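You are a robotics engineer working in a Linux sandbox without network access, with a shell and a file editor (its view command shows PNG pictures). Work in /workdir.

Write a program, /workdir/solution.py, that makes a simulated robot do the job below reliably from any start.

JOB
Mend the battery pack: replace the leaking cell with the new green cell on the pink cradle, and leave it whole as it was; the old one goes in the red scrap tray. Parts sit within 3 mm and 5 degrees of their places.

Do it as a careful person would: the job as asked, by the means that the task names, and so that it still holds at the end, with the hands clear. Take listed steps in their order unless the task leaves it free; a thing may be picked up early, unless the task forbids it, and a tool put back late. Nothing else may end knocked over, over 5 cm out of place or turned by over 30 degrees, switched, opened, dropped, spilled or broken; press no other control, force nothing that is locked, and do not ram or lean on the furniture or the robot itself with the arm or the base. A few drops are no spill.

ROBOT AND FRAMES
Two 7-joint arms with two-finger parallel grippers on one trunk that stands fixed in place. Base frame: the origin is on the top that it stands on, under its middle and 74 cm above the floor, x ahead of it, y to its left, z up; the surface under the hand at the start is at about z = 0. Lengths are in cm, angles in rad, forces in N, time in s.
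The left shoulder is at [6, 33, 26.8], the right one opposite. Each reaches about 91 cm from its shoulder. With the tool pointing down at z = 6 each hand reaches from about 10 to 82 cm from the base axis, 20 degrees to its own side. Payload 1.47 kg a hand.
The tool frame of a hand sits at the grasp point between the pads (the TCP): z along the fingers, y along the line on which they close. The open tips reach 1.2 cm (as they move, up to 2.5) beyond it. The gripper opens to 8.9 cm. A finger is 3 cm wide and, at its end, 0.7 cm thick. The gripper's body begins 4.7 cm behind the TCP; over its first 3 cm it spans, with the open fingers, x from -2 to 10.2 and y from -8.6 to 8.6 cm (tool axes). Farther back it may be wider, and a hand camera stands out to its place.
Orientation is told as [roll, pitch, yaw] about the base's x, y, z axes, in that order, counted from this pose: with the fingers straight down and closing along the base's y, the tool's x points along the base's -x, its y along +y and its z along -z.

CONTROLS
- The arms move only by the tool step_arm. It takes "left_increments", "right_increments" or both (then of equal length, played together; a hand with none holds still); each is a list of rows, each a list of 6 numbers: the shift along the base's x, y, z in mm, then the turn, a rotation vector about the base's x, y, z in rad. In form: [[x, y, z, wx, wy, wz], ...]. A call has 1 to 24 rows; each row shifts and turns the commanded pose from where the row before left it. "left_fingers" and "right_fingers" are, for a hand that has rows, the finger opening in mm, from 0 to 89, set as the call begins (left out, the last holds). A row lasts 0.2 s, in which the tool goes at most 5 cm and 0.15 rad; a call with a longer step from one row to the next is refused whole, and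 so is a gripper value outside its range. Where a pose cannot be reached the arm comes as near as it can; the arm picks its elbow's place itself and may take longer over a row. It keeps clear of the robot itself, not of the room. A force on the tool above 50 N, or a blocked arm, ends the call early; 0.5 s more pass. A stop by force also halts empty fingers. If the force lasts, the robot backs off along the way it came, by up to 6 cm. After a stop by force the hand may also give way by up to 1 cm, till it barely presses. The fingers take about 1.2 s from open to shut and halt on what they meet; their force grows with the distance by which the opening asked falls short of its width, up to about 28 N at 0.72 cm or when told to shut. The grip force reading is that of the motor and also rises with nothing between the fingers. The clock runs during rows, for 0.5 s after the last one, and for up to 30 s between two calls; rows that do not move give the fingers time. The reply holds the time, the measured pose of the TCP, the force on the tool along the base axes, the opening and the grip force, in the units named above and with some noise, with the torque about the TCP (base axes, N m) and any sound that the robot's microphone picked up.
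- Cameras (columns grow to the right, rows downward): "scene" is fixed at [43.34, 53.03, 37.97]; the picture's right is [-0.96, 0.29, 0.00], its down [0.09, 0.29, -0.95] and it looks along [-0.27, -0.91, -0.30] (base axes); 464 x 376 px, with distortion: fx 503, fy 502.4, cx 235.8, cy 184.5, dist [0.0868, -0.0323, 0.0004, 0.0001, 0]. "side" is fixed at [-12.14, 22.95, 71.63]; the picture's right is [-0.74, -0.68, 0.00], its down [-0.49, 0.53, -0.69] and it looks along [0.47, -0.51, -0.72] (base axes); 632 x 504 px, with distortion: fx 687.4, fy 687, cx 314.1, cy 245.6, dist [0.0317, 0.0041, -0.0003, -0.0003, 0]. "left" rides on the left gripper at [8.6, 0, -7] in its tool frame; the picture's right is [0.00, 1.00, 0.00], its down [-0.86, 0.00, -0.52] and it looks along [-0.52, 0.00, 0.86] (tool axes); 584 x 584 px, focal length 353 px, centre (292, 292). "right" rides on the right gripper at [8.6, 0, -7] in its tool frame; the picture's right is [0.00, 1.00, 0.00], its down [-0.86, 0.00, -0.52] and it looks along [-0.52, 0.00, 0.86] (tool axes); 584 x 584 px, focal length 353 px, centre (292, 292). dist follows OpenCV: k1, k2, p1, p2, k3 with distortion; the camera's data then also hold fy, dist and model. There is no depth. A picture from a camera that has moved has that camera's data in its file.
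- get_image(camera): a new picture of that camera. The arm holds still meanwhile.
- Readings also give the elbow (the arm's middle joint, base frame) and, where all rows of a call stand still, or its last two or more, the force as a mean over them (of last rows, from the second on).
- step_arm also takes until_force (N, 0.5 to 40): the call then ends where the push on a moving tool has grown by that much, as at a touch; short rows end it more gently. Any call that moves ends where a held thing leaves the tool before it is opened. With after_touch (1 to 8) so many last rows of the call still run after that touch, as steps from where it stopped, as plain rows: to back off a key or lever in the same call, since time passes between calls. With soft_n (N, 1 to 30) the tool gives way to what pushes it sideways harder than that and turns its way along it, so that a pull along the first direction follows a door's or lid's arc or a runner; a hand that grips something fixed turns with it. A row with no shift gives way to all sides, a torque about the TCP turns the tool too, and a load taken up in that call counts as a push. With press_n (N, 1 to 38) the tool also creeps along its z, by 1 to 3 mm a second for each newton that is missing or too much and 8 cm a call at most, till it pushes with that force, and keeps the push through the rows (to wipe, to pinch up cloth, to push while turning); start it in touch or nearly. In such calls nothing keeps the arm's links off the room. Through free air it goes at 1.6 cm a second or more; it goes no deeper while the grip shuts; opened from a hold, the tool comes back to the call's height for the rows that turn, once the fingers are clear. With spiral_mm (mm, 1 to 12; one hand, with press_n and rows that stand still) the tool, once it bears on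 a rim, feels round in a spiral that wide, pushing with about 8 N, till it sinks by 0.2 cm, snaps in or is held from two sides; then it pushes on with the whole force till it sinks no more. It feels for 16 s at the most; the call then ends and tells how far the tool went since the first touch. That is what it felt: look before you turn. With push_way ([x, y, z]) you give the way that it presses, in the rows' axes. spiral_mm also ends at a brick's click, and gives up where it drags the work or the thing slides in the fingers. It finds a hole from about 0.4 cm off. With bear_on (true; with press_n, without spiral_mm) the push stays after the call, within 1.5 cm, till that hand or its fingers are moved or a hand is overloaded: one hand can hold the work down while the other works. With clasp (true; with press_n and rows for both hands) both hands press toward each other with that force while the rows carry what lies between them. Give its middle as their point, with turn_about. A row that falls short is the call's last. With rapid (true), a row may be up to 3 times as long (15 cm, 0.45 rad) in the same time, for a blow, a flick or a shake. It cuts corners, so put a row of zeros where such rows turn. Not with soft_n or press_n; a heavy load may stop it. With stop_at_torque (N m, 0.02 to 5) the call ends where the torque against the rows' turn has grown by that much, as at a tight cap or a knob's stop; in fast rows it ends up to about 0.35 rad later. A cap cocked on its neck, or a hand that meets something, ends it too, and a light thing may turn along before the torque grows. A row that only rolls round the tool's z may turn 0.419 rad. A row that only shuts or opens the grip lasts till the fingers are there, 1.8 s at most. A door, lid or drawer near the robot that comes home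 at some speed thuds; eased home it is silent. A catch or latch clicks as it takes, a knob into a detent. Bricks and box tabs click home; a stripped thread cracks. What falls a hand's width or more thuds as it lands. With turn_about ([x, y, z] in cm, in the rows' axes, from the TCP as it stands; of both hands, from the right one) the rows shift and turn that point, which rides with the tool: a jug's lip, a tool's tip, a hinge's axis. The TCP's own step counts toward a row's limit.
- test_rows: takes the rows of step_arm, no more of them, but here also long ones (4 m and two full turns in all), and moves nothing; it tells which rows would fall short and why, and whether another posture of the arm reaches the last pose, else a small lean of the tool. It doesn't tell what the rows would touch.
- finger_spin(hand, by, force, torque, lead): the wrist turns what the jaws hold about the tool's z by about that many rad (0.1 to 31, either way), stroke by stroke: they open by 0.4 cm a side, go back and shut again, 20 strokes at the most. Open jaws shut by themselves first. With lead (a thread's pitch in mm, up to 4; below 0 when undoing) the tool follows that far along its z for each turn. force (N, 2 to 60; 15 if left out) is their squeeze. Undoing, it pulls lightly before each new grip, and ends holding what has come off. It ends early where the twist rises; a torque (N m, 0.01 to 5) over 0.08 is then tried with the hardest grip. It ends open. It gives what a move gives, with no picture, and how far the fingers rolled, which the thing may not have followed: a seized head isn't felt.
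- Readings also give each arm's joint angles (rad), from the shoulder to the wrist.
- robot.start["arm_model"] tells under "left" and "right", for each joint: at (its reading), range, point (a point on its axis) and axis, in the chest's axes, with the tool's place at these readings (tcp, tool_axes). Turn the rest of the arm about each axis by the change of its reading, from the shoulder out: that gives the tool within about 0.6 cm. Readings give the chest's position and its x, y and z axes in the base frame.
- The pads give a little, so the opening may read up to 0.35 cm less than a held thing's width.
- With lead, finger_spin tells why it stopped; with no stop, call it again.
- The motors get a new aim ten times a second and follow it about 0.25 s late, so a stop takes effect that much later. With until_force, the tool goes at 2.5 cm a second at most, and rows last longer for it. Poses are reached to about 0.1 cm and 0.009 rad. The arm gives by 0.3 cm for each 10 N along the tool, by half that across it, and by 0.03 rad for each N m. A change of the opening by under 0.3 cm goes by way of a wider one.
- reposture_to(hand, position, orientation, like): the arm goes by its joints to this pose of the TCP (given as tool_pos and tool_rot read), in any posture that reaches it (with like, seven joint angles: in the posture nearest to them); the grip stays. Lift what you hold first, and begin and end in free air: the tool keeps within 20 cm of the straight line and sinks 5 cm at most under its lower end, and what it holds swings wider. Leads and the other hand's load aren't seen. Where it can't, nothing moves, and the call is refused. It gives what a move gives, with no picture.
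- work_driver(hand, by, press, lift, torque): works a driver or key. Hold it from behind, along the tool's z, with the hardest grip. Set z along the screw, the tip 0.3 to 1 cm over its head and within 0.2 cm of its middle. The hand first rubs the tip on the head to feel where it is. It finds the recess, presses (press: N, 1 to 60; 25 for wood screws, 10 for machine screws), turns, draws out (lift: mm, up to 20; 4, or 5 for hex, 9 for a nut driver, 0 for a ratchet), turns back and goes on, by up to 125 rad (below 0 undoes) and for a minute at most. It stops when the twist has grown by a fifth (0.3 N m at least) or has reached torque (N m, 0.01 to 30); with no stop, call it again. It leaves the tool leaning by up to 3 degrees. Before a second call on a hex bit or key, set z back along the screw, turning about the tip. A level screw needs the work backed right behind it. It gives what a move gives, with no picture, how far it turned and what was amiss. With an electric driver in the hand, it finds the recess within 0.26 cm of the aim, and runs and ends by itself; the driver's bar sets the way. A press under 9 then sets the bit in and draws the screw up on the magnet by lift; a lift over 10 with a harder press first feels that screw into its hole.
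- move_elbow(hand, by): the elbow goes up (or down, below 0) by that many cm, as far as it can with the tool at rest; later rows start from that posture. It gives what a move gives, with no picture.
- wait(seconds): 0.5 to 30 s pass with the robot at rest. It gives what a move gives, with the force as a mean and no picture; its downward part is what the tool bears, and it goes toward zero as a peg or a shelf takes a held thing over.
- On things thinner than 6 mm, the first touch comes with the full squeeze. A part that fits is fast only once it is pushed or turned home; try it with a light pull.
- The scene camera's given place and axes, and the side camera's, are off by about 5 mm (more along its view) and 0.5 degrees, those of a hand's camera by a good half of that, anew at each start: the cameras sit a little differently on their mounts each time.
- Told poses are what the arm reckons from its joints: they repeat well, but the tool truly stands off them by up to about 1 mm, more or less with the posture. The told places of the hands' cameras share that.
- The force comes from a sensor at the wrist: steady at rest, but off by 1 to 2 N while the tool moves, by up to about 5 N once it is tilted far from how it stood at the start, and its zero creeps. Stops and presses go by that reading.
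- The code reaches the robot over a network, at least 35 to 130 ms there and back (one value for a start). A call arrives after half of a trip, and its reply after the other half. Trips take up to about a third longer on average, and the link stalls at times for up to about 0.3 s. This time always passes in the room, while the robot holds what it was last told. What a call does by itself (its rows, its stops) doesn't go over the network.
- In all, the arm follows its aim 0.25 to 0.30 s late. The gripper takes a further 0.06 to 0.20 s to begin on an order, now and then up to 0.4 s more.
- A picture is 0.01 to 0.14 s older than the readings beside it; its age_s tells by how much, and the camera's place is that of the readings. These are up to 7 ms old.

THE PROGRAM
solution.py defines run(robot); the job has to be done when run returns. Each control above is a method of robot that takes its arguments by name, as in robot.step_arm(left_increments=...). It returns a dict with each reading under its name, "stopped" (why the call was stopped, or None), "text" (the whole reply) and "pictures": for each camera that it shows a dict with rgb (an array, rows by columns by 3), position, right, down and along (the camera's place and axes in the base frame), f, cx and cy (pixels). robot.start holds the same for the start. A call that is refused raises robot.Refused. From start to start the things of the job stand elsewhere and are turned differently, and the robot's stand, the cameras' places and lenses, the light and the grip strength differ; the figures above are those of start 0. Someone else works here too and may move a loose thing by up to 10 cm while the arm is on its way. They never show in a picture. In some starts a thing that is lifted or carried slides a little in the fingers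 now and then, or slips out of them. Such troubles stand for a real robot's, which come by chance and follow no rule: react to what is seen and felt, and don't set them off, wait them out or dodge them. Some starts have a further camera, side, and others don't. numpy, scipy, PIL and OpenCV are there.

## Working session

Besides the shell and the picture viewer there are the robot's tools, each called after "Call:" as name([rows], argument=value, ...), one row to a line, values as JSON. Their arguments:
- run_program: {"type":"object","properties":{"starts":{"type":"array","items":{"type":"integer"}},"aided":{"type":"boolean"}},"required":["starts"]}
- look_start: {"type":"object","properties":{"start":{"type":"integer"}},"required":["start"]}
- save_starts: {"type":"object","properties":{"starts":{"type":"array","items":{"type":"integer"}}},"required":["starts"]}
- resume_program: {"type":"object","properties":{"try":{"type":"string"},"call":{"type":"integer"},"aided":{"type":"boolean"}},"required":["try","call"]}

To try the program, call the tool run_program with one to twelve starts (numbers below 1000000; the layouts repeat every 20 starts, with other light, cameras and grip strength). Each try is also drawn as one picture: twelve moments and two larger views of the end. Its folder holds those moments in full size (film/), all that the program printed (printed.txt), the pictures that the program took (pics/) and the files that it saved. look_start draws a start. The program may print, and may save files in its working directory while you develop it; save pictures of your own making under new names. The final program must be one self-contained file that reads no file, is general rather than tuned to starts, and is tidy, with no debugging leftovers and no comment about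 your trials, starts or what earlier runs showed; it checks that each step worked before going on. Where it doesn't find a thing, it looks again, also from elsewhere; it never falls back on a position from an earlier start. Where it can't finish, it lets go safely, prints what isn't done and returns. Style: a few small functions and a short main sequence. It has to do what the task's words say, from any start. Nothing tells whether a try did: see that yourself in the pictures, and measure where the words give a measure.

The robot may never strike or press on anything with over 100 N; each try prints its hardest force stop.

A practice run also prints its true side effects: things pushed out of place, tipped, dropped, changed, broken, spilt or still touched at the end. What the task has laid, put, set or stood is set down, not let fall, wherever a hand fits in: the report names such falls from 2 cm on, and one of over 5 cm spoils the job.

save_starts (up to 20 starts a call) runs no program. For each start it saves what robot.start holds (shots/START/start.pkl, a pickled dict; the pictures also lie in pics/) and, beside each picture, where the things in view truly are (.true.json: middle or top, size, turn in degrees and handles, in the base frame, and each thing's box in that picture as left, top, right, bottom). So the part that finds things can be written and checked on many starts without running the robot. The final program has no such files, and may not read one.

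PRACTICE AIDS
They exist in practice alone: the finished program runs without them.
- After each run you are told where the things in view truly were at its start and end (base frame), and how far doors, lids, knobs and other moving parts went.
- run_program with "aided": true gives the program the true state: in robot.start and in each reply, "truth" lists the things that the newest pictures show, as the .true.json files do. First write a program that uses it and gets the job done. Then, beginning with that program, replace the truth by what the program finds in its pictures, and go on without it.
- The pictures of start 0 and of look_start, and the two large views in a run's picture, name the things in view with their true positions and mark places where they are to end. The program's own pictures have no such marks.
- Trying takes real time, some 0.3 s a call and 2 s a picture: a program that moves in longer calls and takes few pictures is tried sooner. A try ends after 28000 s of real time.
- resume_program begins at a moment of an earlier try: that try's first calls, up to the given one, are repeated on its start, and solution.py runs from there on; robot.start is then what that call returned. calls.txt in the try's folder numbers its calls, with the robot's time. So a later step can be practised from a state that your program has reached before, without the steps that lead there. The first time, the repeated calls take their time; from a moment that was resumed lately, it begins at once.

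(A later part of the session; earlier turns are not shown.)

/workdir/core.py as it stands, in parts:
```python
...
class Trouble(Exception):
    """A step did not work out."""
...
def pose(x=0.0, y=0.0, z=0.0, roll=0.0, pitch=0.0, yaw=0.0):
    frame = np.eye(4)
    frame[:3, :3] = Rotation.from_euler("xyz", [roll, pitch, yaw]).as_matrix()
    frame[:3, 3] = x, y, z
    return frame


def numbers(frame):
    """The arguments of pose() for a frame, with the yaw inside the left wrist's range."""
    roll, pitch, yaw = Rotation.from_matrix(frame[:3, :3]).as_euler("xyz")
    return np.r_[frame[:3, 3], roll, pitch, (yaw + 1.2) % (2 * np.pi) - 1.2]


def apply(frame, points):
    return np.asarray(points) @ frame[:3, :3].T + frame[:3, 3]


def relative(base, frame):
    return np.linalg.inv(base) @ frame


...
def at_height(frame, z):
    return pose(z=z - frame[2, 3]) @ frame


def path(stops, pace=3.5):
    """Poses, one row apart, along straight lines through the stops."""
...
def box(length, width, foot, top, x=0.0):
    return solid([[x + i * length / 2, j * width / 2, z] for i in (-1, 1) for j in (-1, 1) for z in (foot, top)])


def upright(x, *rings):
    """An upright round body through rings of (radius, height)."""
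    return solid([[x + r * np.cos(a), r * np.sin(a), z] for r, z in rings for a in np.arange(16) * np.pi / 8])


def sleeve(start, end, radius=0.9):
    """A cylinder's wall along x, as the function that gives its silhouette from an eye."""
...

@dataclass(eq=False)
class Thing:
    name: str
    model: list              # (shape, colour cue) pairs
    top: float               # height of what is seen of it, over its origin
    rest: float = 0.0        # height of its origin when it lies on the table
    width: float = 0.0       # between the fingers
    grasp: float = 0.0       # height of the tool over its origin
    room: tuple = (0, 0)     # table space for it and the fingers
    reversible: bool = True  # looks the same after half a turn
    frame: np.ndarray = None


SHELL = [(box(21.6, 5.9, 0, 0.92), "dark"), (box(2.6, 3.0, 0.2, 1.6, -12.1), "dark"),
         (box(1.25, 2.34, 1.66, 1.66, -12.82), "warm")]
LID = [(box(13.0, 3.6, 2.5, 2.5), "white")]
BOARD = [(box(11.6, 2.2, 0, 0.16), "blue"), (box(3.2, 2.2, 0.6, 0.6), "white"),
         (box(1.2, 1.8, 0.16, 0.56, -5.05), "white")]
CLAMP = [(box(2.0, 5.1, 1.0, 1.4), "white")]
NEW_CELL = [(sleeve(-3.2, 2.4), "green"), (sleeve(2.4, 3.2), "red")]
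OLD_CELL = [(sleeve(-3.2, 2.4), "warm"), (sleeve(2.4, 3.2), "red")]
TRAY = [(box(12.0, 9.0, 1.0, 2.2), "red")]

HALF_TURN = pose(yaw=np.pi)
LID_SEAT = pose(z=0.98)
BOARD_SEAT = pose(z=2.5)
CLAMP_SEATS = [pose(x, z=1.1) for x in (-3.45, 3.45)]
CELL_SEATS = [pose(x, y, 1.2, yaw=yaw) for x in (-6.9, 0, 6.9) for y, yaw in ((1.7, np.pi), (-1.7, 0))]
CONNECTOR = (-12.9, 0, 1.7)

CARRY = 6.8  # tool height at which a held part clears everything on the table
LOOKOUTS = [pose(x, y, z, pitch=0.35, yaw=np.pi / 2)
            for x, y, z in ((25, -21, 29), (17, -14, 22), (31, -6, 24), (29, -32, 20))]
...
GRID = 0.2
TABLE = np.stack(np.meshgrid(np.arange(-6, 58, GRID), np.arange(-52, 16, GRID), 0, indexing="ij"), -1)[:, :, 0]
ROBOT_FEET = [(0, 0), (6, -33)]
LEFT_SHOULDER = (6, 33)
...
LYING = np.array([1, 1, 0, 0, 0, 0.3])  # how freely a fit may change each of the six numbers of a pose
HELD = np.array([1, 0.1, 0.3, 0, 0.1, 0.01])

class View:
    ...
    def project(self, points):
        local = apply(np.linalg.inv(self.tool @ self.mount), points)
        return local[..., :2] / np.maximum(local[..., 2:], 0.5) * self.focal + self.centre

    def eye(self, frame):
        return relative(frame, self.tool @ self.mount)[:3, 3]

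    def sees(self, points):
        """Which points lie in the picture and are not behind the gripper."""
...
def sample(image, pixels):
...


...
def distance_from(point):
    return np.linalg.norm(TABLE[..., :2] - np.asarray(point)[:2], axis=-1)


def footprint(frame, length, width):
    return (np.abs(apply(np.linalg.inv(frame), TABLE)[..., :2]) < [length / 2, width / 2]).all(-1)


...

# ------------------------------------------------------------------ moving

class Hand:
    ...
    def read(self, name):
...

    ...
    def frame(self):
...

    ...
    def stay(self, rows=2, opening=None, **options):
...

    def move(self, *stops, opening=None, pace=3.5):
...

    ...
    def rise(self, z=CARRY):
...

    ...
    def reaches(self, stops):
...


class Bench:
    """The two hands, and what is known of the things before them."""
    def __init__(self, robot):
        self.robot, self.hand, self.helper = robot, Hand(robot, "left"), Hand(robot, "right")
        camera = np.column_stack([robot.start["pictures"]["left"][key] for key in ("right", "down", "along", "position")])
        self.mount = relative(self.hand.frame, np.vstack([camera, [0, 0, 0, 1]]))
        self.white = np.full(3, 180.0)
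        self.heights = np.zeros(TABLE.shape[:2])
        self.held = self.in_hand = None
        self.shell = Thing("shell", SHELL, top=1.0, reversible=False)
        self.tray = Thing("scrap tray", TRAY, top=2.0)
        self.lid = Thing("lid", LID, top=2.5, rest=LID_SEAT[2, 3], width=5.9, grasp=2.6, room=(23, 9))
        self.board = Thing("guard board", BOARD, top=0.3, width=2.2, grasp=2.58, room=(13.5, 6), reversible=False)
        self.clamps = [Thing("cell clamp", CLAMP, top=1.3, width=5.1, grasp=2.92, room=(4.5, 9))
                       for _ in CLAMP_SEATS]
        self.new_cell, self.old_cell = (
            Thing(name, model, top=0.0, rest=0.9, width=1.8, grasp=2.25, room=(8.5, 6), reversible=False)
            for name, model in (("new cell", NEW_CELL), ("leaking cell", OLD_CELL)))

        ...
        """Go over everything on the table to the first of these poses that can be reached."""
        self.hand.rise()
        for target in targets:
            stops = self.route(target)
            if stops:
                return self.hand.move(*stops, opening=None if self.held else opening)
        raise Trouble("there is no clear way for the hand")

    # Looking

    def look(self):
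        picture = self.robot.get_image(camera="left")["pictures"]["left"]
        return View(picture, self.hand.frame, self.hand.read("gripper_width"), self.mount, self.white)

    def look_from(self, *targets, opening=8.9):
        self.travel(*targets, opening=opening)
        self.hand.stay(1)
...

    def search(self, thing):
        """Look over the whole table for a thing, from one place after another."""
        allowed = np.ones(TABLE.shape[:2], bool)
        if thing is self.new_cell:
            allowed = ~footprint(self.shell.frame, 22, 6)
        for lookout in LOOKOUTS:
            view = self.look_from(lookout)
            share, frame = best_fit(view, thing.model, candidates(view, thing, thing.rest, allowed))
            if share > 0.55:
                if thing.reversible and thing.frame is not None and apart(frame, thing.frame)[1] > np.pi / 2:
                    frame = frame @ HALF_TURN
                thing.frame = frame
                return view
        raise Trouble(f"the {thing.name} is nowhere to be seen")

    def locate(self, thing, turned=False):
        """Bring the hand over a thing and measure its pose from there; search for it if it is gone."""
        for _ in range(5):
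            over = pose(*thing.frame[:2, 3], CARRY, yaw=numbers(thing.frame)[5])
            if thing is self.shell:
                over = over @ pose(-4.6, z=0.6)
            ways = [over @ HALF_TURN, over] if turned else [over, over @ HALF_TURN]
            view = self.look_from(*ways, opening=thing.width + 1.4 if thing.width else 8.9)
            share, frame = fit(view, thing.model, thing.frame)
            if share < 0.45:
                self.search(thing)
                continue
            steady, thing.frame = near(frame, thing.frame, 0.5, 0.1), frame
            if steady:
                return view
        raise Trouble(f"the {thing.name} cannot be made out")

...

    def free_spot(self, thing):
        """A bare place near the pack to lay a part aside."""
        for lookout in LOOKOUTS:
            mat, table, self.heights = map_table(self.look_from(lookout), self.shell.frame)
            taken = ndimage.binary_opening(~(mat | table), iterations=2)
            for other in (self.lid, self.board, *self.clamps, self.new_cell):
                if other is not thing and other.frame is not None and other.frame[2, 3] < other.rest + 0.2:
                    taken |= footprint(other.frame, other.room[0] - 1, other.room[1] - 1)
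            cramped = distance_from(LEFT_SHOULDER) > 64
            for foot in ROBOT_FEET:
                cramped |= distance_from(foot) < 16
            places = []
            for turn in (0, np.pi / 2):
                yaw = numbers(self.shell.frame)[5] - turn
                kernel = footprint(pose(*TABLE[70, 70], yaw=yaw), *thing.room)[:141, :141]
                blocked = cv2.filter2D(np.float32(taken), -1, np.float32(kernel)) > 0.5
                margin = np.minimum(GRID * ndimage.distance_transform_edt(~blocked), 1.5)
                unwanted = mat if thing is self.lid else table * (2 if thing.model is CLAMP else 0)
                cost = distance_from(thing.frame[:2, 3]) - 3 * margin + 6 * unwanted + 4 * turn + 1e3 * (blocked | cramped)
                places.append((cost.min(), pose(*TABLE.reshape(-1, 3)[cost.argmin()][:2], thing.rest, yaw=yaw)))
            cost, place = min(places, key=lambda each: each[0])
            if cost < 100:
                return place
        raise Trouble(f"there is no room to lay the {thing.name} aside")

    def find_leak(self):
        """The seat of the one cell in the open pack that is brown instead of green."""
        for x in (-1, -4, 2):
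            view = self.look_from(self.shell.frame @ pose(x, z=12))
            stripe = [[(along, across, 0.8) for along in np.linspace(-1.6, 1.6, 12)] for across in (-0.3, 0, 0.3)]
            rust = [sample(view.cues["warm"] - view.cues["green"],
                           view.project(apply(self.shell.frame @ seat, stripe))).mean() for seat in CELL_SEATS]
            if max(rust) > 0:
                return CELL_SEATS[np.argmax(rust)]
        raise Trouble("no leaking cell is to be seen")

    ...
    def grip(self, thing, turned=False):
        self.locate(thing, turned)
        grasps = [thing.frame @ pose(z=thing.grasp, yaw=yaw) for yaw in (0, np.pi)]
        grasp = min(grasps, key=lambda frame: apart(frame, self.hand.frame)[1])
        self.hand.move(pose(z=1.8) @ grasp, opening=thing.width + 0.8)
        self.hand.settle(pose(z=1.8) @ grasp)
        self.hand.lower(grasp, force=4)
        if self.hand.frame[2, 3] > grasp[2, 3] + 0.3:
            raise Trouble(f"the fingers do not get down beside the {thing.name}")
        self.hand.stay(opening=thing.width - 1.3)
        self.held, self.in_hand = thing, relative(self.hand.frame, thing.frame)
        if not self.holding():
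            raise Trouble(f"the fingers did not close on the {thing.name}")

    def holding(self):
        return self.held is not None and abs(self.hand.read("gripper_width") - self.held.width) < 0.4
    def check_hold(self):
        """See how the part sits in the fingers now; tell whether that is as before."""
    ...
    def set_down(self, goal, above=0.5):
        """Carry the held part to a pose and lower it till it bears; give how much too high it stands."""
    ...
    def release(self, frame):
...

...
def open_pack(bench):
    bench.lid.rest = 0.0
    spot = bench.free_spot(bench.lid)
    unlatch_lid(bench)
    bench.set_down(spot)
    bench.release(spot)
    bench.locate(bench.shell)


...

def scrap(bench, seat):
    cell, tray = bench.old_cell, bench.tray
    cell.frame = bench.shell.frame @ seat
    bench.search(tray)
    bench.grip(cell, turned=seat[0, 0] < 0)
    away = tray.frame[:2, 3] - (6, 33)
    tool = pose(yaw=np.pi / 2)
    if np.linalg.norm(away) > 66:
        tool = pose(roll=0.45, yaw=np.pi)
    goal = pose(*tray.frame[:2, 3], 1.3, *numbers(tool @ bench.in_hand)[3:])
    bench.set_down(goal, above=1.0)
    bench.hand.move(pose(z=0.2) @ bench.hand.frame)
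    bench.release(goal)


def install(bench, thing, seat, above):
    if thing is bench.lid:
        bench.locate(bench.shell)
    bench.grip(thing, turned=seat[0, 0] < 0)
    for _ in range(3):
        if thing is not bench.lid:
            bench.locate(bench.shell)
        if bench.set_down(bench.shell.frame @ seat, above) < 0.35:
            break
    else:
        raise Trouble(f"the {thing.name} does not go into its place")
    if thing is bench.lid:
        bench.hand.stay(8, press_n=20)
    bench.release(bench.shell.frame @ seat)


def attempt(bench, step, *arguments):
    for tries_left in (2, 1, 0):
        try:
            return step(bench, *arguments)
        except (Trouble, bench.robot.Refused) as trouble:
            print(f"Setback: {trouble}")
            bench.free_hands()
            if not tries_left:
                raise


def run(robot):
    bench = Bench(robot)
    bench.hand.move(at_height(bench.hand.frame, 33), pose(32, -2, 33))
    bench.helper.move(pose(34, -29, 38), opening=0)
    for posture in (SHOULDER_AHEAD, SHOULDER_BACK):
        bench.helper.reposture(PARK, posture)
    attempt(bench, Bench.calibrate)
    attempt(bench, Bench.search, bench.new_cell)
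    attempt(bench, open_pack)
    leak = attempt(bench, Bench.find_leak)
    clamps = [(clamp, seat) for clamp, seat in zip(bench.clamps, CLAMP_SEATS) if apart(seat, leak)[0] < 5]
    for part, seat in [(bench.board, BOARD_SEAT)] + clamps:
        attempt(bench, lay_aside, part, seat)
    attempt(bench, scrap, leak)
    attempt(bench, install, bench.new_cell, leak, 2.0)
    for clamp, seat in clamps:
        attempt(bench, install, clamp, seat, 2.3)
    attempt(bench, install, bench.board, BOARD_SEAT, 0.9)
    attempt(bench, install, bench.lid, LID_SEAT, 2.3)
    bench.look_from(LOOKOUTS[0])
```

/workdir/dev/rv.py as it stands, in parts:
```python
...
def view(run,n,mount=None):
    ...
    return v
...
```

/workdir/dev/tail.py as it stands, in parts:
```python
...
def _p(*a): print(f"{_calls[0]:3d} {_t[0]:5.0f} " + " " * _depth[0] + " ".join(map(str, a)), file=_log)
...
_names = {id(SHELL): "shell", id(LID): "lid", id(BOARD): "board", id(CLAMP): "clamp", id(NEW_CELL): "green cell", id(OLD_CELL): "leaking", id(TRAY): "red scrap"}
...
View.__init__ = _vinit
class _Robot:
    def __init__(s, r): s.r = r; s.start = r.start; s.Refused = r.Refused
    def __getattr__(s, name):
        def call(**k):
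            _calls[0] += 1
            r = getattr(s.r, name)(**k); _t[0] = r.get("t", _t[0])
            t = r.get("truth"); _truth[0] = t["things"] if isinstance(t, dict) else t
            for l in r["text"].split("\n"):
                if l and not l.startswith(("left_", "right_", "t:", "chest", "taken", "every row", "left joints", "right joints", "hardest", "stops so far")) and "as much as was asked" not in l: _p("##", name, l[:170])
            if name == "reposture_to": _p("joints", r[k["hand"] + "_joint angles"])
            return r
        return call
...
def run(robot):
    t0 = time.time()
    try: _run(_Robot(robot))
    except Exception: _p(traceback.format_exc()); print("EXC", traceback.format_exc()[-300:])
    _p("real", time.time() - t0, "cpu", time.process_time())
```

View /workdir/pics/a.png

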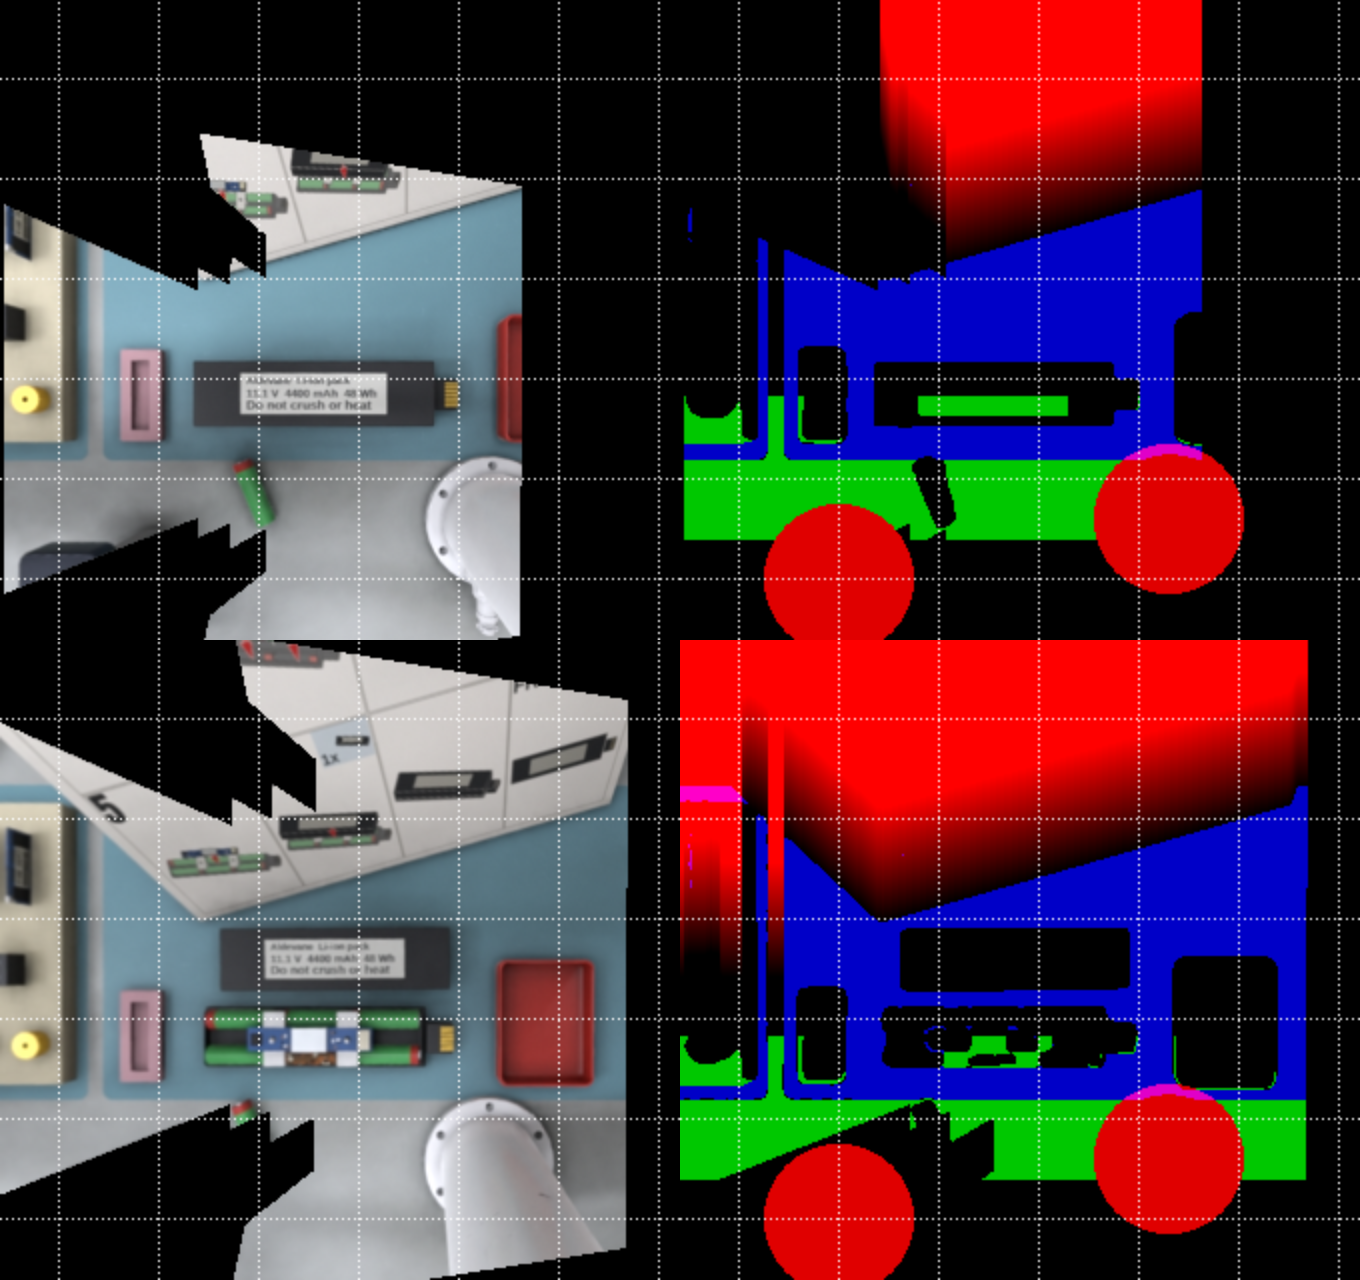

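```bash
cd /workdir && python3 - <<'E'
s=open('core.py').read()
def sub(a,b,new):
    global s
    i=s.index(a); j=s.index(b,i) if b else len(s); s=s[:i]+new+s[j:]
sub('@dataclass','HALF_TURN =','''@dataclass(eq=False)
class Thing:
    name: str
    model: list              # (shape, colour cue) pairs
    length: float
    width: float
    top: float               # height of what is seen of it, over its origin
    grasp: float = 0.0       # height of the tool over its origin
    rest: float = 0.0        # height of its origin when it lies on the table
    reversible: bool = True  # looks the same after half a turn
    frame: np.ndarray = None


SHELL = [(box(21.4, 5.9, 0.2, 0.8), "dark"), (box(2.6, 2.9, 0.2, 1.8, -12.1), "dark"),
         (box(1.24, 2.24, 1.83, 1.83, -12.76), "warm")]
LID = [(box(13.0, 3.63, 2.5, 2.5), "white")]
BOARD = [(box(11.56, 2.18, 0, 0.17), "blue"), (box(3.2, 2.2, 0.6, 0.6), "white"),
         (box(1.1, 1.8, 0.16, 0.6, -5.03), "white")]
CLAMP = [(box(2.0, 5.1, 1.4, 1.4), "white"), (box(2.0, 5.1, 1.05, 1.4), "white"), (upright(0, (0.27, 1.4)), "dark")]
NEW_CELL = [(sleeve(-3.2, 2.35), "green"), (sleeve(2.45, 3.18), "red")]
OLD_CELL = [(sleeve(-3.2, 2.35), "warm"), (sleeve(2.45, 3.18), "red")]
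TRAY = [(box(12.0, 9.0, 1.0, 2.2), "red")]

''')
s=s.replace("LID_SEAT = pose(z=0.98)","LID_SEAT = pose(z=1.0)")
s=s.replace("CONNECTOR = (-12.9, 0, 1.7)","CONNECTOR = (-12.8, 0, 1.8)")
s=s.replace("HELD = np.array([1, 0.1, 0.3, 0, 0.1, 0.01])","HELD = np.array([1, 0, 0, 0, 0, 0])")
sub('def footprint','# ------------------------------------------------------------------ moving','''def footprint(thing, frame, margin):
    """The part of the table that a thing takes up, with the fingers beside it."""
    offsets = np.abs(apply(np.linalg.inv(frame), TABLE)[..., :2]) - margin
    return (offsets < [thing.length / 2, thing.width / 2]).all(-1) | (offsets < [1.6, thing.width / 2 + 1.5]).all(-1)


def map_table(view, pack):
    """Where the mat is bare, where the table is, and how high the leaflet and the robot stand over it."""
    colour = cv2.GaussianBlur(sample(view.rgb, view.project(TABLE)), (0, 0), 1)
    light = colour.mean(-1) + 1e-3
    r, g, b = cv2.split(colour / light[..., None])
    seen, ahead = view.sees(TABLE), TABLE[..., 0] - pack[0, 3]
    mat = seen & (g - r > 0.15) & (b - g > 0) & (b - g < 0.3) & (light > 0.25)
    plain = seen & (np.ptp([r, g, b], axis=0) < 0.17) & (light > 0.4)
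    patches, _ = ndimage.label(ndimage.binary_opening(plain & (ahead > 6), iterations=5))
    leaflet = (patches > 0) & (np.bincount(patches.ravel())[patches] * GRID ** 2 > 60)
    heights = 1.4 * GRID * np.cumsum(np.maximum.accumulate(leaflet), axis=0)
    for foot in ROBOT_FEET:
        heights[distance_from(foot) < 7.3] = 14
    return mat, plain & (ahead < 0) & (distance_from(pack[:, 3]) < 24), heights


''')
sub('        self.shell = Thing("shell"','    # Looking','''        self.shell = Thing("shell", SHELL, 21.6, 5.9, top=1.0, reversible=False)
        self.tray = Thing("scrap tray", TRAY, 12.0, 9.0, top=2.0)
        self.lid = Thing("lid", LID, 21.6, 5.9, top=2.5, grasp=2.6, rest=LID_SEAT[2, 3])
        self.board = Thing("guard board", BOARD, 11.6, 2.2, top=0.3, grasp=2.58, reversible=False)
        self.clamps = [Thing("cell clamp", CLAMP, 2.0, 5.1, top=1.3, grasp=2.92) for _ in CLAMP_SEATS]
        self.new_cell, self.old_cell = (
            Thing(name, model, 6.5, 1.8, top=0.0, grasp=2.25, rest=0.9, reversible=False)
            for name, model in (("new cell", NEW_CELL), ("leaking cell", OLD_CELL)))

    # Getting about

    def clear(self, frame, opening, shifts=np.zeros(3)):
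        """Whether the gripper and its camera, at this pose, stay off the leaflet and the robot's feet."""
        side = max(opening / 2 + 4.2, 5.2)
        points = apply(frame, [(-10.5, -2, 5), (-10.5, 2, 5), (0, -side, 4), (0, side, 4), (5, 0, 8)])
        cells = np.moveaxis((points + shifts[..., None, :] - TABLE[0, 0]) / GRID, -1, 0)[:2]
        return (points[:, 2] > ndimage.map_coordinates(self.heights, cells, order=0, mode="nearest") + 1).all(-1)

    def route(self, target, opening):
        """Stops that lead to a pose, turning where there is room; None if there is no such way."""
        here = self.hand.frame
        spots = [here, target] + ([] if self.shell.frame is None else [at_height(self.shell.frame, CARRY)])
        ways = [[pose(*spot[:3, 3], *numbers(frame)[3:]) for frame in (here, target)] + [target] for spot in spots]
        for stops in [[target]] + ways:
            if all(self.clear(frame, opening) for frame in path([here, *stops])[2:]) and self.hand.reaches(stops):
                return stops
        return None

    def travel(self, *targets, opening=8.9):
        """Go over everything on the table to the first of these poses that can be reached."""
        self.hand.rise()
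        for target in targets:
            stops = self.route(target, self.held.width if self.held else opening)
            if stops:
                return self.hand.move(*stops, opening=None if self.held else opening)
        raise Trouble("there is no clear way for the hand")

''')
s=s.replace("allowed = ~footprint(self.shell.frame, 22, 6)","allowed = ~footprint(self.shell, self.shell.frame, 0)")
s=s.replace("opening=thing.width + 1.4 if thing.width else 8.9","opening=min(thing.width + 1.4, 8.9)")
sub('    def free_spot','    def find_leak','''    def survey(self):
        """Map where the table is bare and what stands high on it."""
        maps = [map_table(self.look_from(lookout), self.shell.frame) for lookout in LOOKOUTS[:3]]
        mat, table, self.heights = np.max(maps, axis=0)
        self.mat = mat > 0
        self.taken = ndimage.binary_opening(mat + table == 0, iterations=2) | (self.heights > 0) & ~self.mat

    def free_spot(self, thing, grip=np.eye(4)):
        """A bare place near the pack to lay a part aside, with room for the hand that holds it."""
        taken = self.taken.copy()
        for other in (self.shell, self.lid, self.board, *self.clamps, self.new_cell):
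            if other is not thing and other.frame is not None:
                taken |= footprint(other, other.frame, 0)
        reach = distance_from(LEFT_SHOULDER)
        unwanted = self.mat if thing is self.lid else ~self.mat * (2 if thing.model is CLAMP else 0)
        places = []
        for turn in (0, np.pi / 2, -np.pi / 2, np.pi):
            lying = pose(z=thing.rest, yaw=numbers(self.shell.frame)[5] + turn)
            kernel = footprint(thing, pose(*TABLE[70, 70]) @ lying, 0.5)[:141, :141]
            fits = cv2.filter2D(np.float32(taken), -1, np.float32(kernel)) < 0.5
            fits &= self.clear(lying @ pose(z=thing.grasp) @ grip, thing.width + 1.4, TABLE)
            fits &= (reach > 28) & (reach < 64) & (TABLE[..., 0] > 5)
            margin = np.minimum(GRID * ndimage.distance_transform_edt(fits), 1.5)
            cost = distance_from(thing.frame[:, 3]) - 3 * margin + 6 * unwanted + 3 * abs(turn) + 1e3 * ~fits
            places.append((cost.min(), pose(*TABLE.reshape(-1, 3)[cost.argmin()]) @ lying))
        cost, place = min(places, key=lambda each: each[0])
        if cost > 100:
            raise Trouble(f"there is no room to lay the {thing.name} aside")
        return place

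''')
s=s.replace("        self.heights = np.zeros(TABLE.shape[:2])\n","        self.heights, self.mat, self.taken = np.zeros(TABLE.shape[:2]), None, None\n")
s=s.replace('''        self.held, self.in_hand = thing, relative(self.hand.frame, thing.frame)
''','''        x, _, z, roll, pitch, yaw = numbers(relative(self.hand.frame, thing.frame))
        self.held, self.in_hand = thing, pose(x, 0, z, 0, pitch, np.pi * round(yaw / np.pi))
''')
s=s.replace('''            raise Trouble(f"the fingers did not close on the {thing.name}")
''','''            raise Trouble(f"the fingers did not close on the {thing.name}")
        self.check_hold()
''')
s=s.replace("spot = bench.free_spot(bench.lid)","spot = bench.free_spot(bench.lid, HALF_TURN)")
sub('def scrap','def attempt','''def scrap(bench, seat):
    cell, tray = bench.old_cell, bench.tray
    cell.frame = bench.shell.frame @ seat
    bench.search(tray)
    bench.grip(cell, turned=seat[0, 0] < 0)
    tools = [pose(yaw=np.pi / 2), pose(roll=0.25, yaw=np.pi), pose(roll=0.45, yaw=np.pi), pose(roll=-0.45)]
    goals = [pose(*tray.frame[:2, 3], 1.3, *numbers(tool @ bench.in_hand)[3:]) for tool in tools]
    for goal in goals:
        if bench.route(goal @ np.linalg.inv(bench.in_hand), cell.width):
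            break
    bench.set_down(goal, above=1.0)
    bench.hand.move(pose(z=0.2) @ bench.hand.frame)
    bench.release(goal)


def install(bench, thing, seat, above):
    if thing is bench.lid:
        bench.locate(bench.shell)
    bench.grip(thing, turned=seat[0, 0] < 0)
    for shift in (0, -0.1, 0.1):
        if thing is not bench.lid:
            bench.locate(bench.shell)
        if bench.set_down(bench.shell.frame @ pose(shift) @ seat, above) < 0.35:
            break
    else:
        raise Trouble(f"the {thing.name} does not go into its place")
    if thing is bench.lid:
        bench.hand.stay(8, press_n=20)
    bench.release(bench.shell.frame @ seat)
    bench.locate(thing, turned=seat[0, 0] < 0)


''')
s=s.replace('''    attempt(bench, open_pack)
''','''    attempt(bench, Bench.survey)
    attempt(bench, open_pack)
''')
s=s.replace("bench.new_cell, leak, 2.0","bench.new_cell, leak, 1.2")
open('core.py','w').write(s)

t=open('dev/tail.py').read()
t=t.replace('''            if name == "reposture_to"''','''            _watch(r, name)
            if name == "reposture_to"''')
t=t.replace("class _Robot:",'''_bench = [None]; _was = [None]; _where = {}
_binit = Bench.__init__
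def _b(self, *a): _binit(self, *a); _bench[0] = self
Bench.__init__ = _b
def _watch(r, name):
    b = _bench[0]
    if not b or not _truth[0] or "left_tool_pos" not in r: return
    tool = pose(*r["left_tool_pos"], *r["left_tool_rot"]); held = _names[id(b.held.model)] if b.held else "~"
    for t in _truth[0]:
        if "centre" not in t or "clamp" in t["name"] or ("green" in t["name"] and t["centre"][2] > 1): continue
        c = np.array(t["centre"]); old = _where.get(t["name"])
        if old is None or np.linalg.norm(c - old) > .35:
            _where[t["name"]] = c
            if old is not None and held not in t["name"]: _p("@@ MOVED", t["name"], old, c, t["yaw"], t["tilt"])
    if not b.held: _was[0] = None; return
    ts = [t for t in _truth[0] if held in t["name"] and "centre" in t]
    if not ts: return
    t = min(ts, key=lambda t: np.linalg.norm(apply(tool, (0, 0, -2.2)) - t["centre"]))
    now = np.r_[apply(np.linalg.inv(tool), t["centre"]), t["tilt"]]
    if _was[0] is None: _was[0] = now
    elif np.linalg.norm((now - _was[0])[:3]) > .25 or (abs(now - _was[0])[3] > 2.5 and abs(tool[2, 2]) > .999):
        _p("@@ SLID", t["name"], _was[0], now, "tool z %.1f" % tool[2, 3], r["left_gripper_width"]); _was[0] = now
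class _Robot:''')
t=t.replace('''print("EXC", traceback.format_exc()[-300:])''','''print("EXC", traceback.format_exc()[-100:])''').replace("_p(traceback.format_exc());","_p(traceback.format_exc()[-700:]);")
open('dev/tail.py','w').write(t)
E
cat core.py dev/tail.py > solution.py; python3 -c "import core"; grep -n "truth" dev/tail.py | head
```

```text
6:_log = open("log.txt", "w", buffering=1); _depth = [0]; _n = [0]; _truth = [None]; _calls = [0]; _t = [0]
45:            ts = [t for t in view.truth or [] if n in t["name"] and "centre" in t]
55:    _init(self, picture, *a); _n[0] += 1; self.n = _n[0]; self.truth = _truth[0]
56:    _views[self.n] = ({k: v for k, v in picture.items() if k != "rgb"}, a, self.truth); pickle.dump(_views, open("views.pkl", "wb"))
64:    if not b or not _truth[0] or "left_tool_pos" not in r: return
66:    for t in _truth[0]:
73:    ts = [t for t in _truth[0] if held in t["name"] and "centre" in t]
86:            t = r.get("truth"); _truth[0] = t["things"] if isinstance(t, dict) else t
```

Call:
run_program(starts=[1,2,3,4,9,14], aided=true)

```text
start 1: the program ran to its end; ended at 44 s after 41 calls; force stops 0; side effects: none; picture: runs/011_start1/film.png
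truly, at the start (base frame, cm): green cell middle [30.2, -19.1, 0.9], turned 145.0 degrees; battery pack lid middle [18.3, -16.0, 2.2], turned -90.0 degrees; scrap top [19.8, -38.2, 0.4], turned 0.0 degrees; battery leaflet middle [47.2, -24.4, 13.3], turned -91.0 degrees; copier memory module middle [34.3, 10.9, 2.3], turned -90.0 degrees; copier memory module middle [34.3, 14.9, 2.3], turned -90.0 degrees; parts rack middle [27.3, 15.4, 0.9], turned -90.0 degrees; pink cradle middle [18.3, 1.2, 0.5], turned 0.0 degrees; knurled thumb nut middle [17.8, 10.2, 2.4], turned 90.0 degrees; battery pack shell middle [18.3, -17.3, 1.5], turned -90.0 degrees; knurled thumb nut middle [17.8, 15.7, 2.4], turned 90.0 degrees; red scrap tray middle [19.8, -38.2, 1.1], turned 0.0 degrees; purple boot stick middle [17.8, 20.4, 3.3], turned -90.0 degrees
truly, at the end (base frame, cm): green cell middle [30.2, -19.1, 0.9], turned 145.0 degrees; battery pack lid middle [18.3, -16.0, 2.2], turned -90.0 degrees; scrap top [19.8, -38.2, 0.4], turned 0.0 degrees; copier memory module middle [34.3, 10.9, 2.3], turned -90.0 degrees; pink cradle middle [18.3, 1.2, 0.5], turned 0.0 degrees; battery leaflet middle [47.2, -24.4, 13.3], turned -91.0 degrees; black power module middle [24.8, 12.4, 2.7], turned -90.0 degrees; battery pack shell middle [18.3, -17.3, 1.5], turned -90.0 degrees; knurled thumb nut middle [17.8, 10.2, 2.4], turned 90.0 degrees; copier memory module middle [34.3, 14.9, 2.3], turned -90.0 degrees; parts rack middle [27.3, 15.4, 0.9], turned -90.0 degrees; square case fan middle [34.3, 19.9, 3.4], turned -90.0 degrees; knurled thumb nut middle [17.8, 15.7, 2.4], turned 90.0 degrees; gold heat sink middle [24.8, 19.4, 2.8], turned -90.0 degrees; purple boot stick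 middle [17.8, 20.4, 3.3], turned -90.0 degrees; red scrap tray middle [19.8, -38.2, 1.1], turned 0.0 degrees
Setback: there is no room to lay the lid aside
Setback: there is no room to lay the lid aside
Setback: there is no room to lay the lid aside
EXC s no room to lay the {thing.name} aside")
<run_path>.Trouble: there is no room to lay the lid aside

start 2: the program ran to its end; ended at 499 s after 520 calls; force stops 0; side effects: none; picture: runs/011_start2/film.png
truly, at the start (base frame, cm): green cell middle [13.7, -15.0, 0.9], turned -147.0 degrees; battery pack lid middle [28.3, -11.0, 2.2], turned -90.0 degrees; scrap top [38.5, -19.0, 0.4], turned -79.0 degrees; battery leaflet middle [56.4, -16.6, 13.3], turned -88.0 degrees; copier memory module middle [44.3, 15.9, 2.3], turned -90.0 degrees; copier memory module middle [44.3, 19.9, 2.3], turned -90.0 degrees; black power module middle [34.8, 17.4, 2.7], turned -90.0 degrees; red scrap tray middle [38.5, -19.0, 1.1], turned -79.0 degrees; square case fan middle [44.3, 24.9, 3.4], turned -90.0 degrees; pink cradle middle [28.3, 6.2, 0.5], turned 0.0 degrees; parts rack middle [37.3, 20.4, 0.9], turned -90.0 degrees; battery pack shell middle [28.3, -12.3, 1.5], turned -90.0 degrees; knurled thumb nut middle [27.8, 15.2, 2.4], turned 90.0 degrees; gold heat sink middle [34.8, 24.4, 2.8], turned -90.0 degrees; knurled thumb nut middle [27.8, 20.7, 2.4], turned 90.0 degrees; purple boot stick middle [27.8, 25.4, 3.3], turned -90.0 degrees
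truly, at the end (base frame, cm): green cell middle [26.4, -11.8, 1.2], turned -88.0 degrees; battery pack lid middle [28.0, -11.7, 2.2], turned -88.0 degrees; leaking cell middle [38.5, -19.1, 1.3], turned -90.0 degrees; scrap top [38.5, -19.0, 0.4], turned -79.0 degrees; battery pack shell middle [28.1, -13.0, 1.5], turned -88.0 degrees; red scrap tray middle [38.5, -19.0, 1.1], turned -79.0 degrees; pink cradle middle [28.3, 6.2, 0.5], turned 0.0 degrees; knurled thumb nut middle [27.8, 15.2, 2.4], turned 90.0 degrees; battery leaflet middle [56.4, -16.6, 13.3], turned -88.0 degrees; black power module middle [34.8, 17.4, 2.7], turned -90.0 degrees; copier memory module middle [44.3, 15.9, 2.3], turned -90.0 degrees; knurled thumb nut middle [27.8, 20.7, 2.4], turned 90.0 degrees; parts rack middle [37.3, 20.4, 0.9], turned -90.0 degrees; copier memory module middle [44.3, 19.9, 2.3], turned -90.0 degrees; gold heat sink middle [34.8, 24.4, 2.8], turned -90.0 degrees; purple boot stick middle [27.8, 25.4, 3.3], turned -90.0 degrees
Setback: the cell clamp sits badly in the fingers
Setback: the left hand did not get where it should
Setback: the shell is nowhere to be seen
Setback: the left hand did not get where it should
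EXC e} hand did not get where it should")
<run_path>.Trouble: the left hand did not get where it should

start 3: the program ran to its end; ended at 204 s after 189 calls; force stops 0; side effects: bp shell was pushed out of place; picture: runs/011_start3/film.png
truly, at the start (base frame, cm): green cell middle [25.2, -27.5, 0.9], turned 119.0 degrees; battery pack lid middle [18.3, -16.0, 2.2], turned -90.0 degrees; scrap top [19.8, -38.2, 0.4], turned 0.0 degrees; battery leaflet middle [46.2, -23.1, 13.3], turned -71.0 degrees; red scrap tray middle [19.8, -38.2, 1.1], turned 0.0 degrees; copier memory module middle [34.3, 10.9, 2.3], turned -90.0 degrees; copier memory module middle [34.3, 14.9, 2.3], turned -90.0 degrees; black power module middle [24.8, 12.4, 2.7], turned -90.0 degrees; pink cradle middle [18.3, 1.2, 0.5], turned 0.0 degrees; battery pack shell middle [18.3, -17.3, 1.5], turned -90.0 degrees; square case fan middle [34.3, 19.9, 3.4], turned -90.0 degrees; parts rack middle [27.3, 15.4, 0.9], turned -90.0 degrees; knurled thumb nut middle [17.8, 10.2, 2.4], turned 90.0 degrees; gold heat sink middle [24.8, 19.4, 2.8], turned -90.0 degrees
truly, at the end (base frame, cm): green cell middle [17.0, -9.5, 0.9], turned -90.0 degrees; green cell middle [27.2, -26.5, 0.9], turned 119.0 degrees; green cell middle [20.1, -28.0, 1.2], turned -87.0 degrees; green cell middle [19.9, -9.4, 2.3], turned 92.0 degrees; green cell middle [19.7, -16.0, 1.7], turned 94.0 degrees; green cell middle [23.5, -27.8, 1.2], turned 93.0 degrees; white cell clamp middle [18.2, -12.2, 2.7], turned -88.0 degrees; white cell clamp middle [21.7, -24.4, 1.8], turned -95.0 degrees; blue guard board middle [11.0, -11.0, 0.3], turned -90.0 degrees; battery pack lid middle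 [27.0, -12.2, 1.3], turned -87.0 degrees; leaking cell middle [15.4, -16.1, 0.9], turned -91.0 degrees; scrap top [19.9, -39.0, 0.4], turned -2.0 degrees; battery pack shell middle [21.6, -22.3, 1.5], turned -87.0 degrees; pink cradle middle [18.3, 1.2, 0.5], turned 0.0 degrees; knurled thumb nut middle [17.8, 10.2, 2.4], turned 90.0 degrees; black power module middle [24.8, 12.4, 2.7], turned -90.0 degrees
Setback: the cell clamp sits badly in the fingers
Setback: the cell clamp sits badly in the fingers
Setback: the left hand did not get where it should
EXC e} hand did not get where it should")
<run_path>.Trouble: the left hand did not get where it should

start 4: the program ran to its end; ended at 433 s after 486 calls; force stops 0; side effects: none; picture: runs/011_start4/film.png
truly, at the start (base frame, cm): green cell middle [36.5, -10.4, 0.9], turned 134.0 degrees; battery pack lid middle [28.3, -11.0, 2.2], turned -90.0 degrees; scrap top [29.8, -33.2, 0.4], turned 0.0 degrees; battery leaflet middle [53.9, -17.2, 13.3], turned -87.0 degrees; red scrap tray middle [29.8, -33.2, 1.1], turned 0.0 degrees; battery pack shell middle [28.3, -12.3, 1.5], turned -90.0 degrees; pink cradle middle [28.3, 6.2, 0.5], turned 0.0 degrees; copier memory module middle [44.3, 15.9, 2.3], turned -90.0 degrees; black power module middle [34.8, 17.4, 2.7], turned -90.0 degrees; knurled thumb nut middle [27.8, 15.2, 2.4], turned 90.0 degrees; copier memory module middle [44.3, 19.9, 2.3], turned -90.0 degrees; parts rack middle [37.3, 20.4, 0.9], turned -90.0 degrees; knurled thumb nut middle [27.8, 20.7, 2.4], turned 90.0 degrees; gold heat sink middle [34.8, 24.4, 2.8], turned -90.0 degrees; square case fan middle [44.3, 24.9, 3.4], turned -90.0 degrees
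truly, at the end (base frame, cm): green cell middle [26.7, -11.1, 1.2], turned -90.0 degrees; battery pack lid middle [28.3, -11.1, 2.2], turned -90.0 degrees; leaking cell middle [29.8, -33.4, 1.3], turned -90.0 degrees; scrap top [29.8, -33.2, 0.4], turned 0.0 degrees; battery pack shell middle [28.3, -12.4, 1.5], turned -90.0 degrees; red scrap tray middle [29.8, -33.2, 1.1], turned 0.0 degrees; pink cradle middle [28.3, 6.2, 0.5], turned 0.0 degrees; knurled thumb nut middle [27.8, 15.2, 2.4], turned 90.0 degrees; battery leaflet middle [53.9, -17.2, 13.3], turned -87.0 degrees; black power module middle [34.8, 17.4, 2.7], turned -90.0 degrees; knurled thumb nut middle [27.8, 20.7, 2.4], turned 90.0 degrees; purple boot stick middle [27.8, 25.4, 3.3], turned -90.0 degrees; copier memory module middle [44.3, 15.9, 2.3], turned -90.0 degrees
Setback: the left hand did not get where it should
Setback: the shell cannot be made out
Setback: the shell cannot be made out
EXC se Trouble(f"the {thing.name} cannot be made out")
<run_path>.Trouble: the shell cannot be made out

start 9: the program ran to its end; ended at 70 s after 63 calls; force stops 0; side effects: none; picture: runs/011_start9/film.png
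truly, at the start (base frame, cm): green cell middle [8.8, -9.9, 0.9], turned 23.0 degrees; battery pack lid middle [18.3, -16.0, 2.2], turned -90.0 degrees; scrap top [19.8, -38.2, 0.4], turned 0.0 degrees; red scrap tray middle [19.8, -38.2, 1.1], turned 0.0 degrees; battery leaflet middle [44.7, -22.0, 13.3], turned -74.0 degrees; copier memory module middle [34.3, 10.9, 2.3], turned -90.0 degrees; battery pack shell middle [18.3, -17.3, 1.5], turned -90.0 degrees; copier memory module middle [34.3, 14.9, 2.3], turned -90.0 degrees; black power module middle [24.8, 12.4, 2.7], turned -90.0 degrees; pink cradle middle [18.3, 1.2, 0.5], turned 0.0 degrees; square case fan middle [34.3, 19.9, 3.4], turned -90.0 degrees; knurled thumb nut middle [17.8, 10.2, 2.4], turned 90.0 degrees; parts rack middle [27.3, 15.4, 0.9], turned -90.0 degrees; gold heat sink middle [24.8, 19.4, 2.8], turned -90.0 degrees; knurled thumb nut middle [17.8, 15.7, 2.4], turned 90.0 degrees
truly, at the end (base frame, cm): green cell middle [8.8, -9.9, 0.9], turned 23.0 degrees; battery pack lid middle [18.3, -16.0, 2.2], turned -90.0 degrees; scrap top [19.8, -38.2, 0.4], turned 0.0 degrees; battery pack shell middle [18.3, -17.3, 1.5], turned -90.0 degrees; pink cradle middle [18.3, 1.2, 0.5], turned 0.0 degrees; red scrap tray middle [19.8, -38.2, 1.1], turned 0.0 degrees; battery leaflet middle [44.7, -22.0, 13.3], turned -74.0 degrees; knurled thumb nut middle [17.8, 10.2, 2.4], turned 90.0 degrees; black power module middle [24.8, 12.4, 2.7], turned -90.0 degrees; copier memory module middle [34.3, 10.9, 2.3], turned -90.0 degrees; knurled thumb nut middle [17.8, 15.7, 2.4], turned 90.0 degrees; parts rack middle [27.3, 15.4, 0.9], turned -90.0 degrees; copier memory module middle [34.3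, 14.9, 2.3], turned -90.0 degrees; gold heat sink middle [24.8, 19.4, 2.8], turned -90.0 degrees; purple boot stick middle [17.8, 20.4, 3.3], turned -90.0 degrees; square case fan middle [34.3, 19.9, 3.4], turned -90.0 degrees
Setback: it found no way there; nothing moved
EXC self.held.name} slipped out of the fingers")
<run_path>.Trouble: the lid slipped out of the fingers

start 14: the program ran to its end; ended at 44 s after 41 calls; force stops 0; side effects: none; picture: runs/011_start14/film.png
truly, at the start (base frame, cm): green cell middle [2.0, -15.8, 0.9], turned -34.0 degrees; battery pack lid middle [18.3, -16.0, 2.2], turned -90.0 degrees; scrap top [19.8, -38.2, 0.4], turned 0.0 degrees; battery leaflet middle [41.1, -25.6, 13.3], turned -85.0 degrees; copier memory module middle [34.3, 10.9, 2.3], turned -90.0 degrees; red scrap tray middle [19.8, -38.2, 1.1], turned 0.0 degrees; copier memory module middle [34.3, 14.9, 2.3], turned -90.0 degrees; black power module middle [24.8, 12.4, 2.7], turned -90.0 degrees; square case fan middle [34.3, 19.9, 3.4], turned -90.0 degrees; pink cradle middle [18.3, 1.2, 0.5], turned 0.0 degrees; parts rack middle [27.3, 15.4, 0.9], turned -90.0 degrees; knurled thumb nut middle [17.8, 10.2, 2.4], turned 90.0 degrees; gold heat sink middle [24.8, 19.4, 2.8], turned -90.0 degrees; battery pack shell middle [18.3, -17.3, 1.5], turned -90.0 degrees; knurled thumb nut middle [17.8, 15.7, 2.4], turned 90.0 degrees
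truly, at the end (base frame, cm): green cell middle [2.0, -15.8, 0.9], turned -34.0 degrees; battery pack lid middle [18.3, -16.0, 2.2], turned -90.0 degrees; scrap top [19.8, -38.2, 0.4], turned 0.0 degrees; battery leaflet middle [41.1, -25.6, 13.3], turned -85.0 degrees; copier memory module middle [34.3, 10.9, 2.3], turned -90.0 degrees; pink cradle middle [18.3, 1.2, 0.5], turned 0.0 degrees; black power module middle [24.8, 12.4, 2.7], turned -90.0 degrees; battery pack shell middle [18.3, -17.3, 1.5], turned -90.0 degrees; knurled thumb nut middle [17.8, 10.2, 2.4], turned 90.0 degrees; copier memory module middle [34.3, 14.9, 2.3], turned -90.0 degrees; parts rack middle [27.3, 15.4, 0.9], turned -90.0 degrees; square case fan middle [34.3, 19.9, 3.4], turned -90.0 degrees; knurled thumb nut middle [17.8, 15.7, 2.4], turned 90.0 degrees; gold heat sink middle [24.8, 19.4, 2.8], turned -90.0 degrees; purple boot stick middle [17.8, 20.4, 3.3], turned -90.0 degrees; red scrap tray middle [19.8, -38.2, 1.1], turned 0.0 degrees
Setback: there is no room to lay the lid aside
Setback: there is no room to lay the lid aside
Setback: there is no room to lay the lid aside
EXC s no room to lay the {thing.name} aside")
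<run_path>.Trouble: there is no room to lay the lid aside
```

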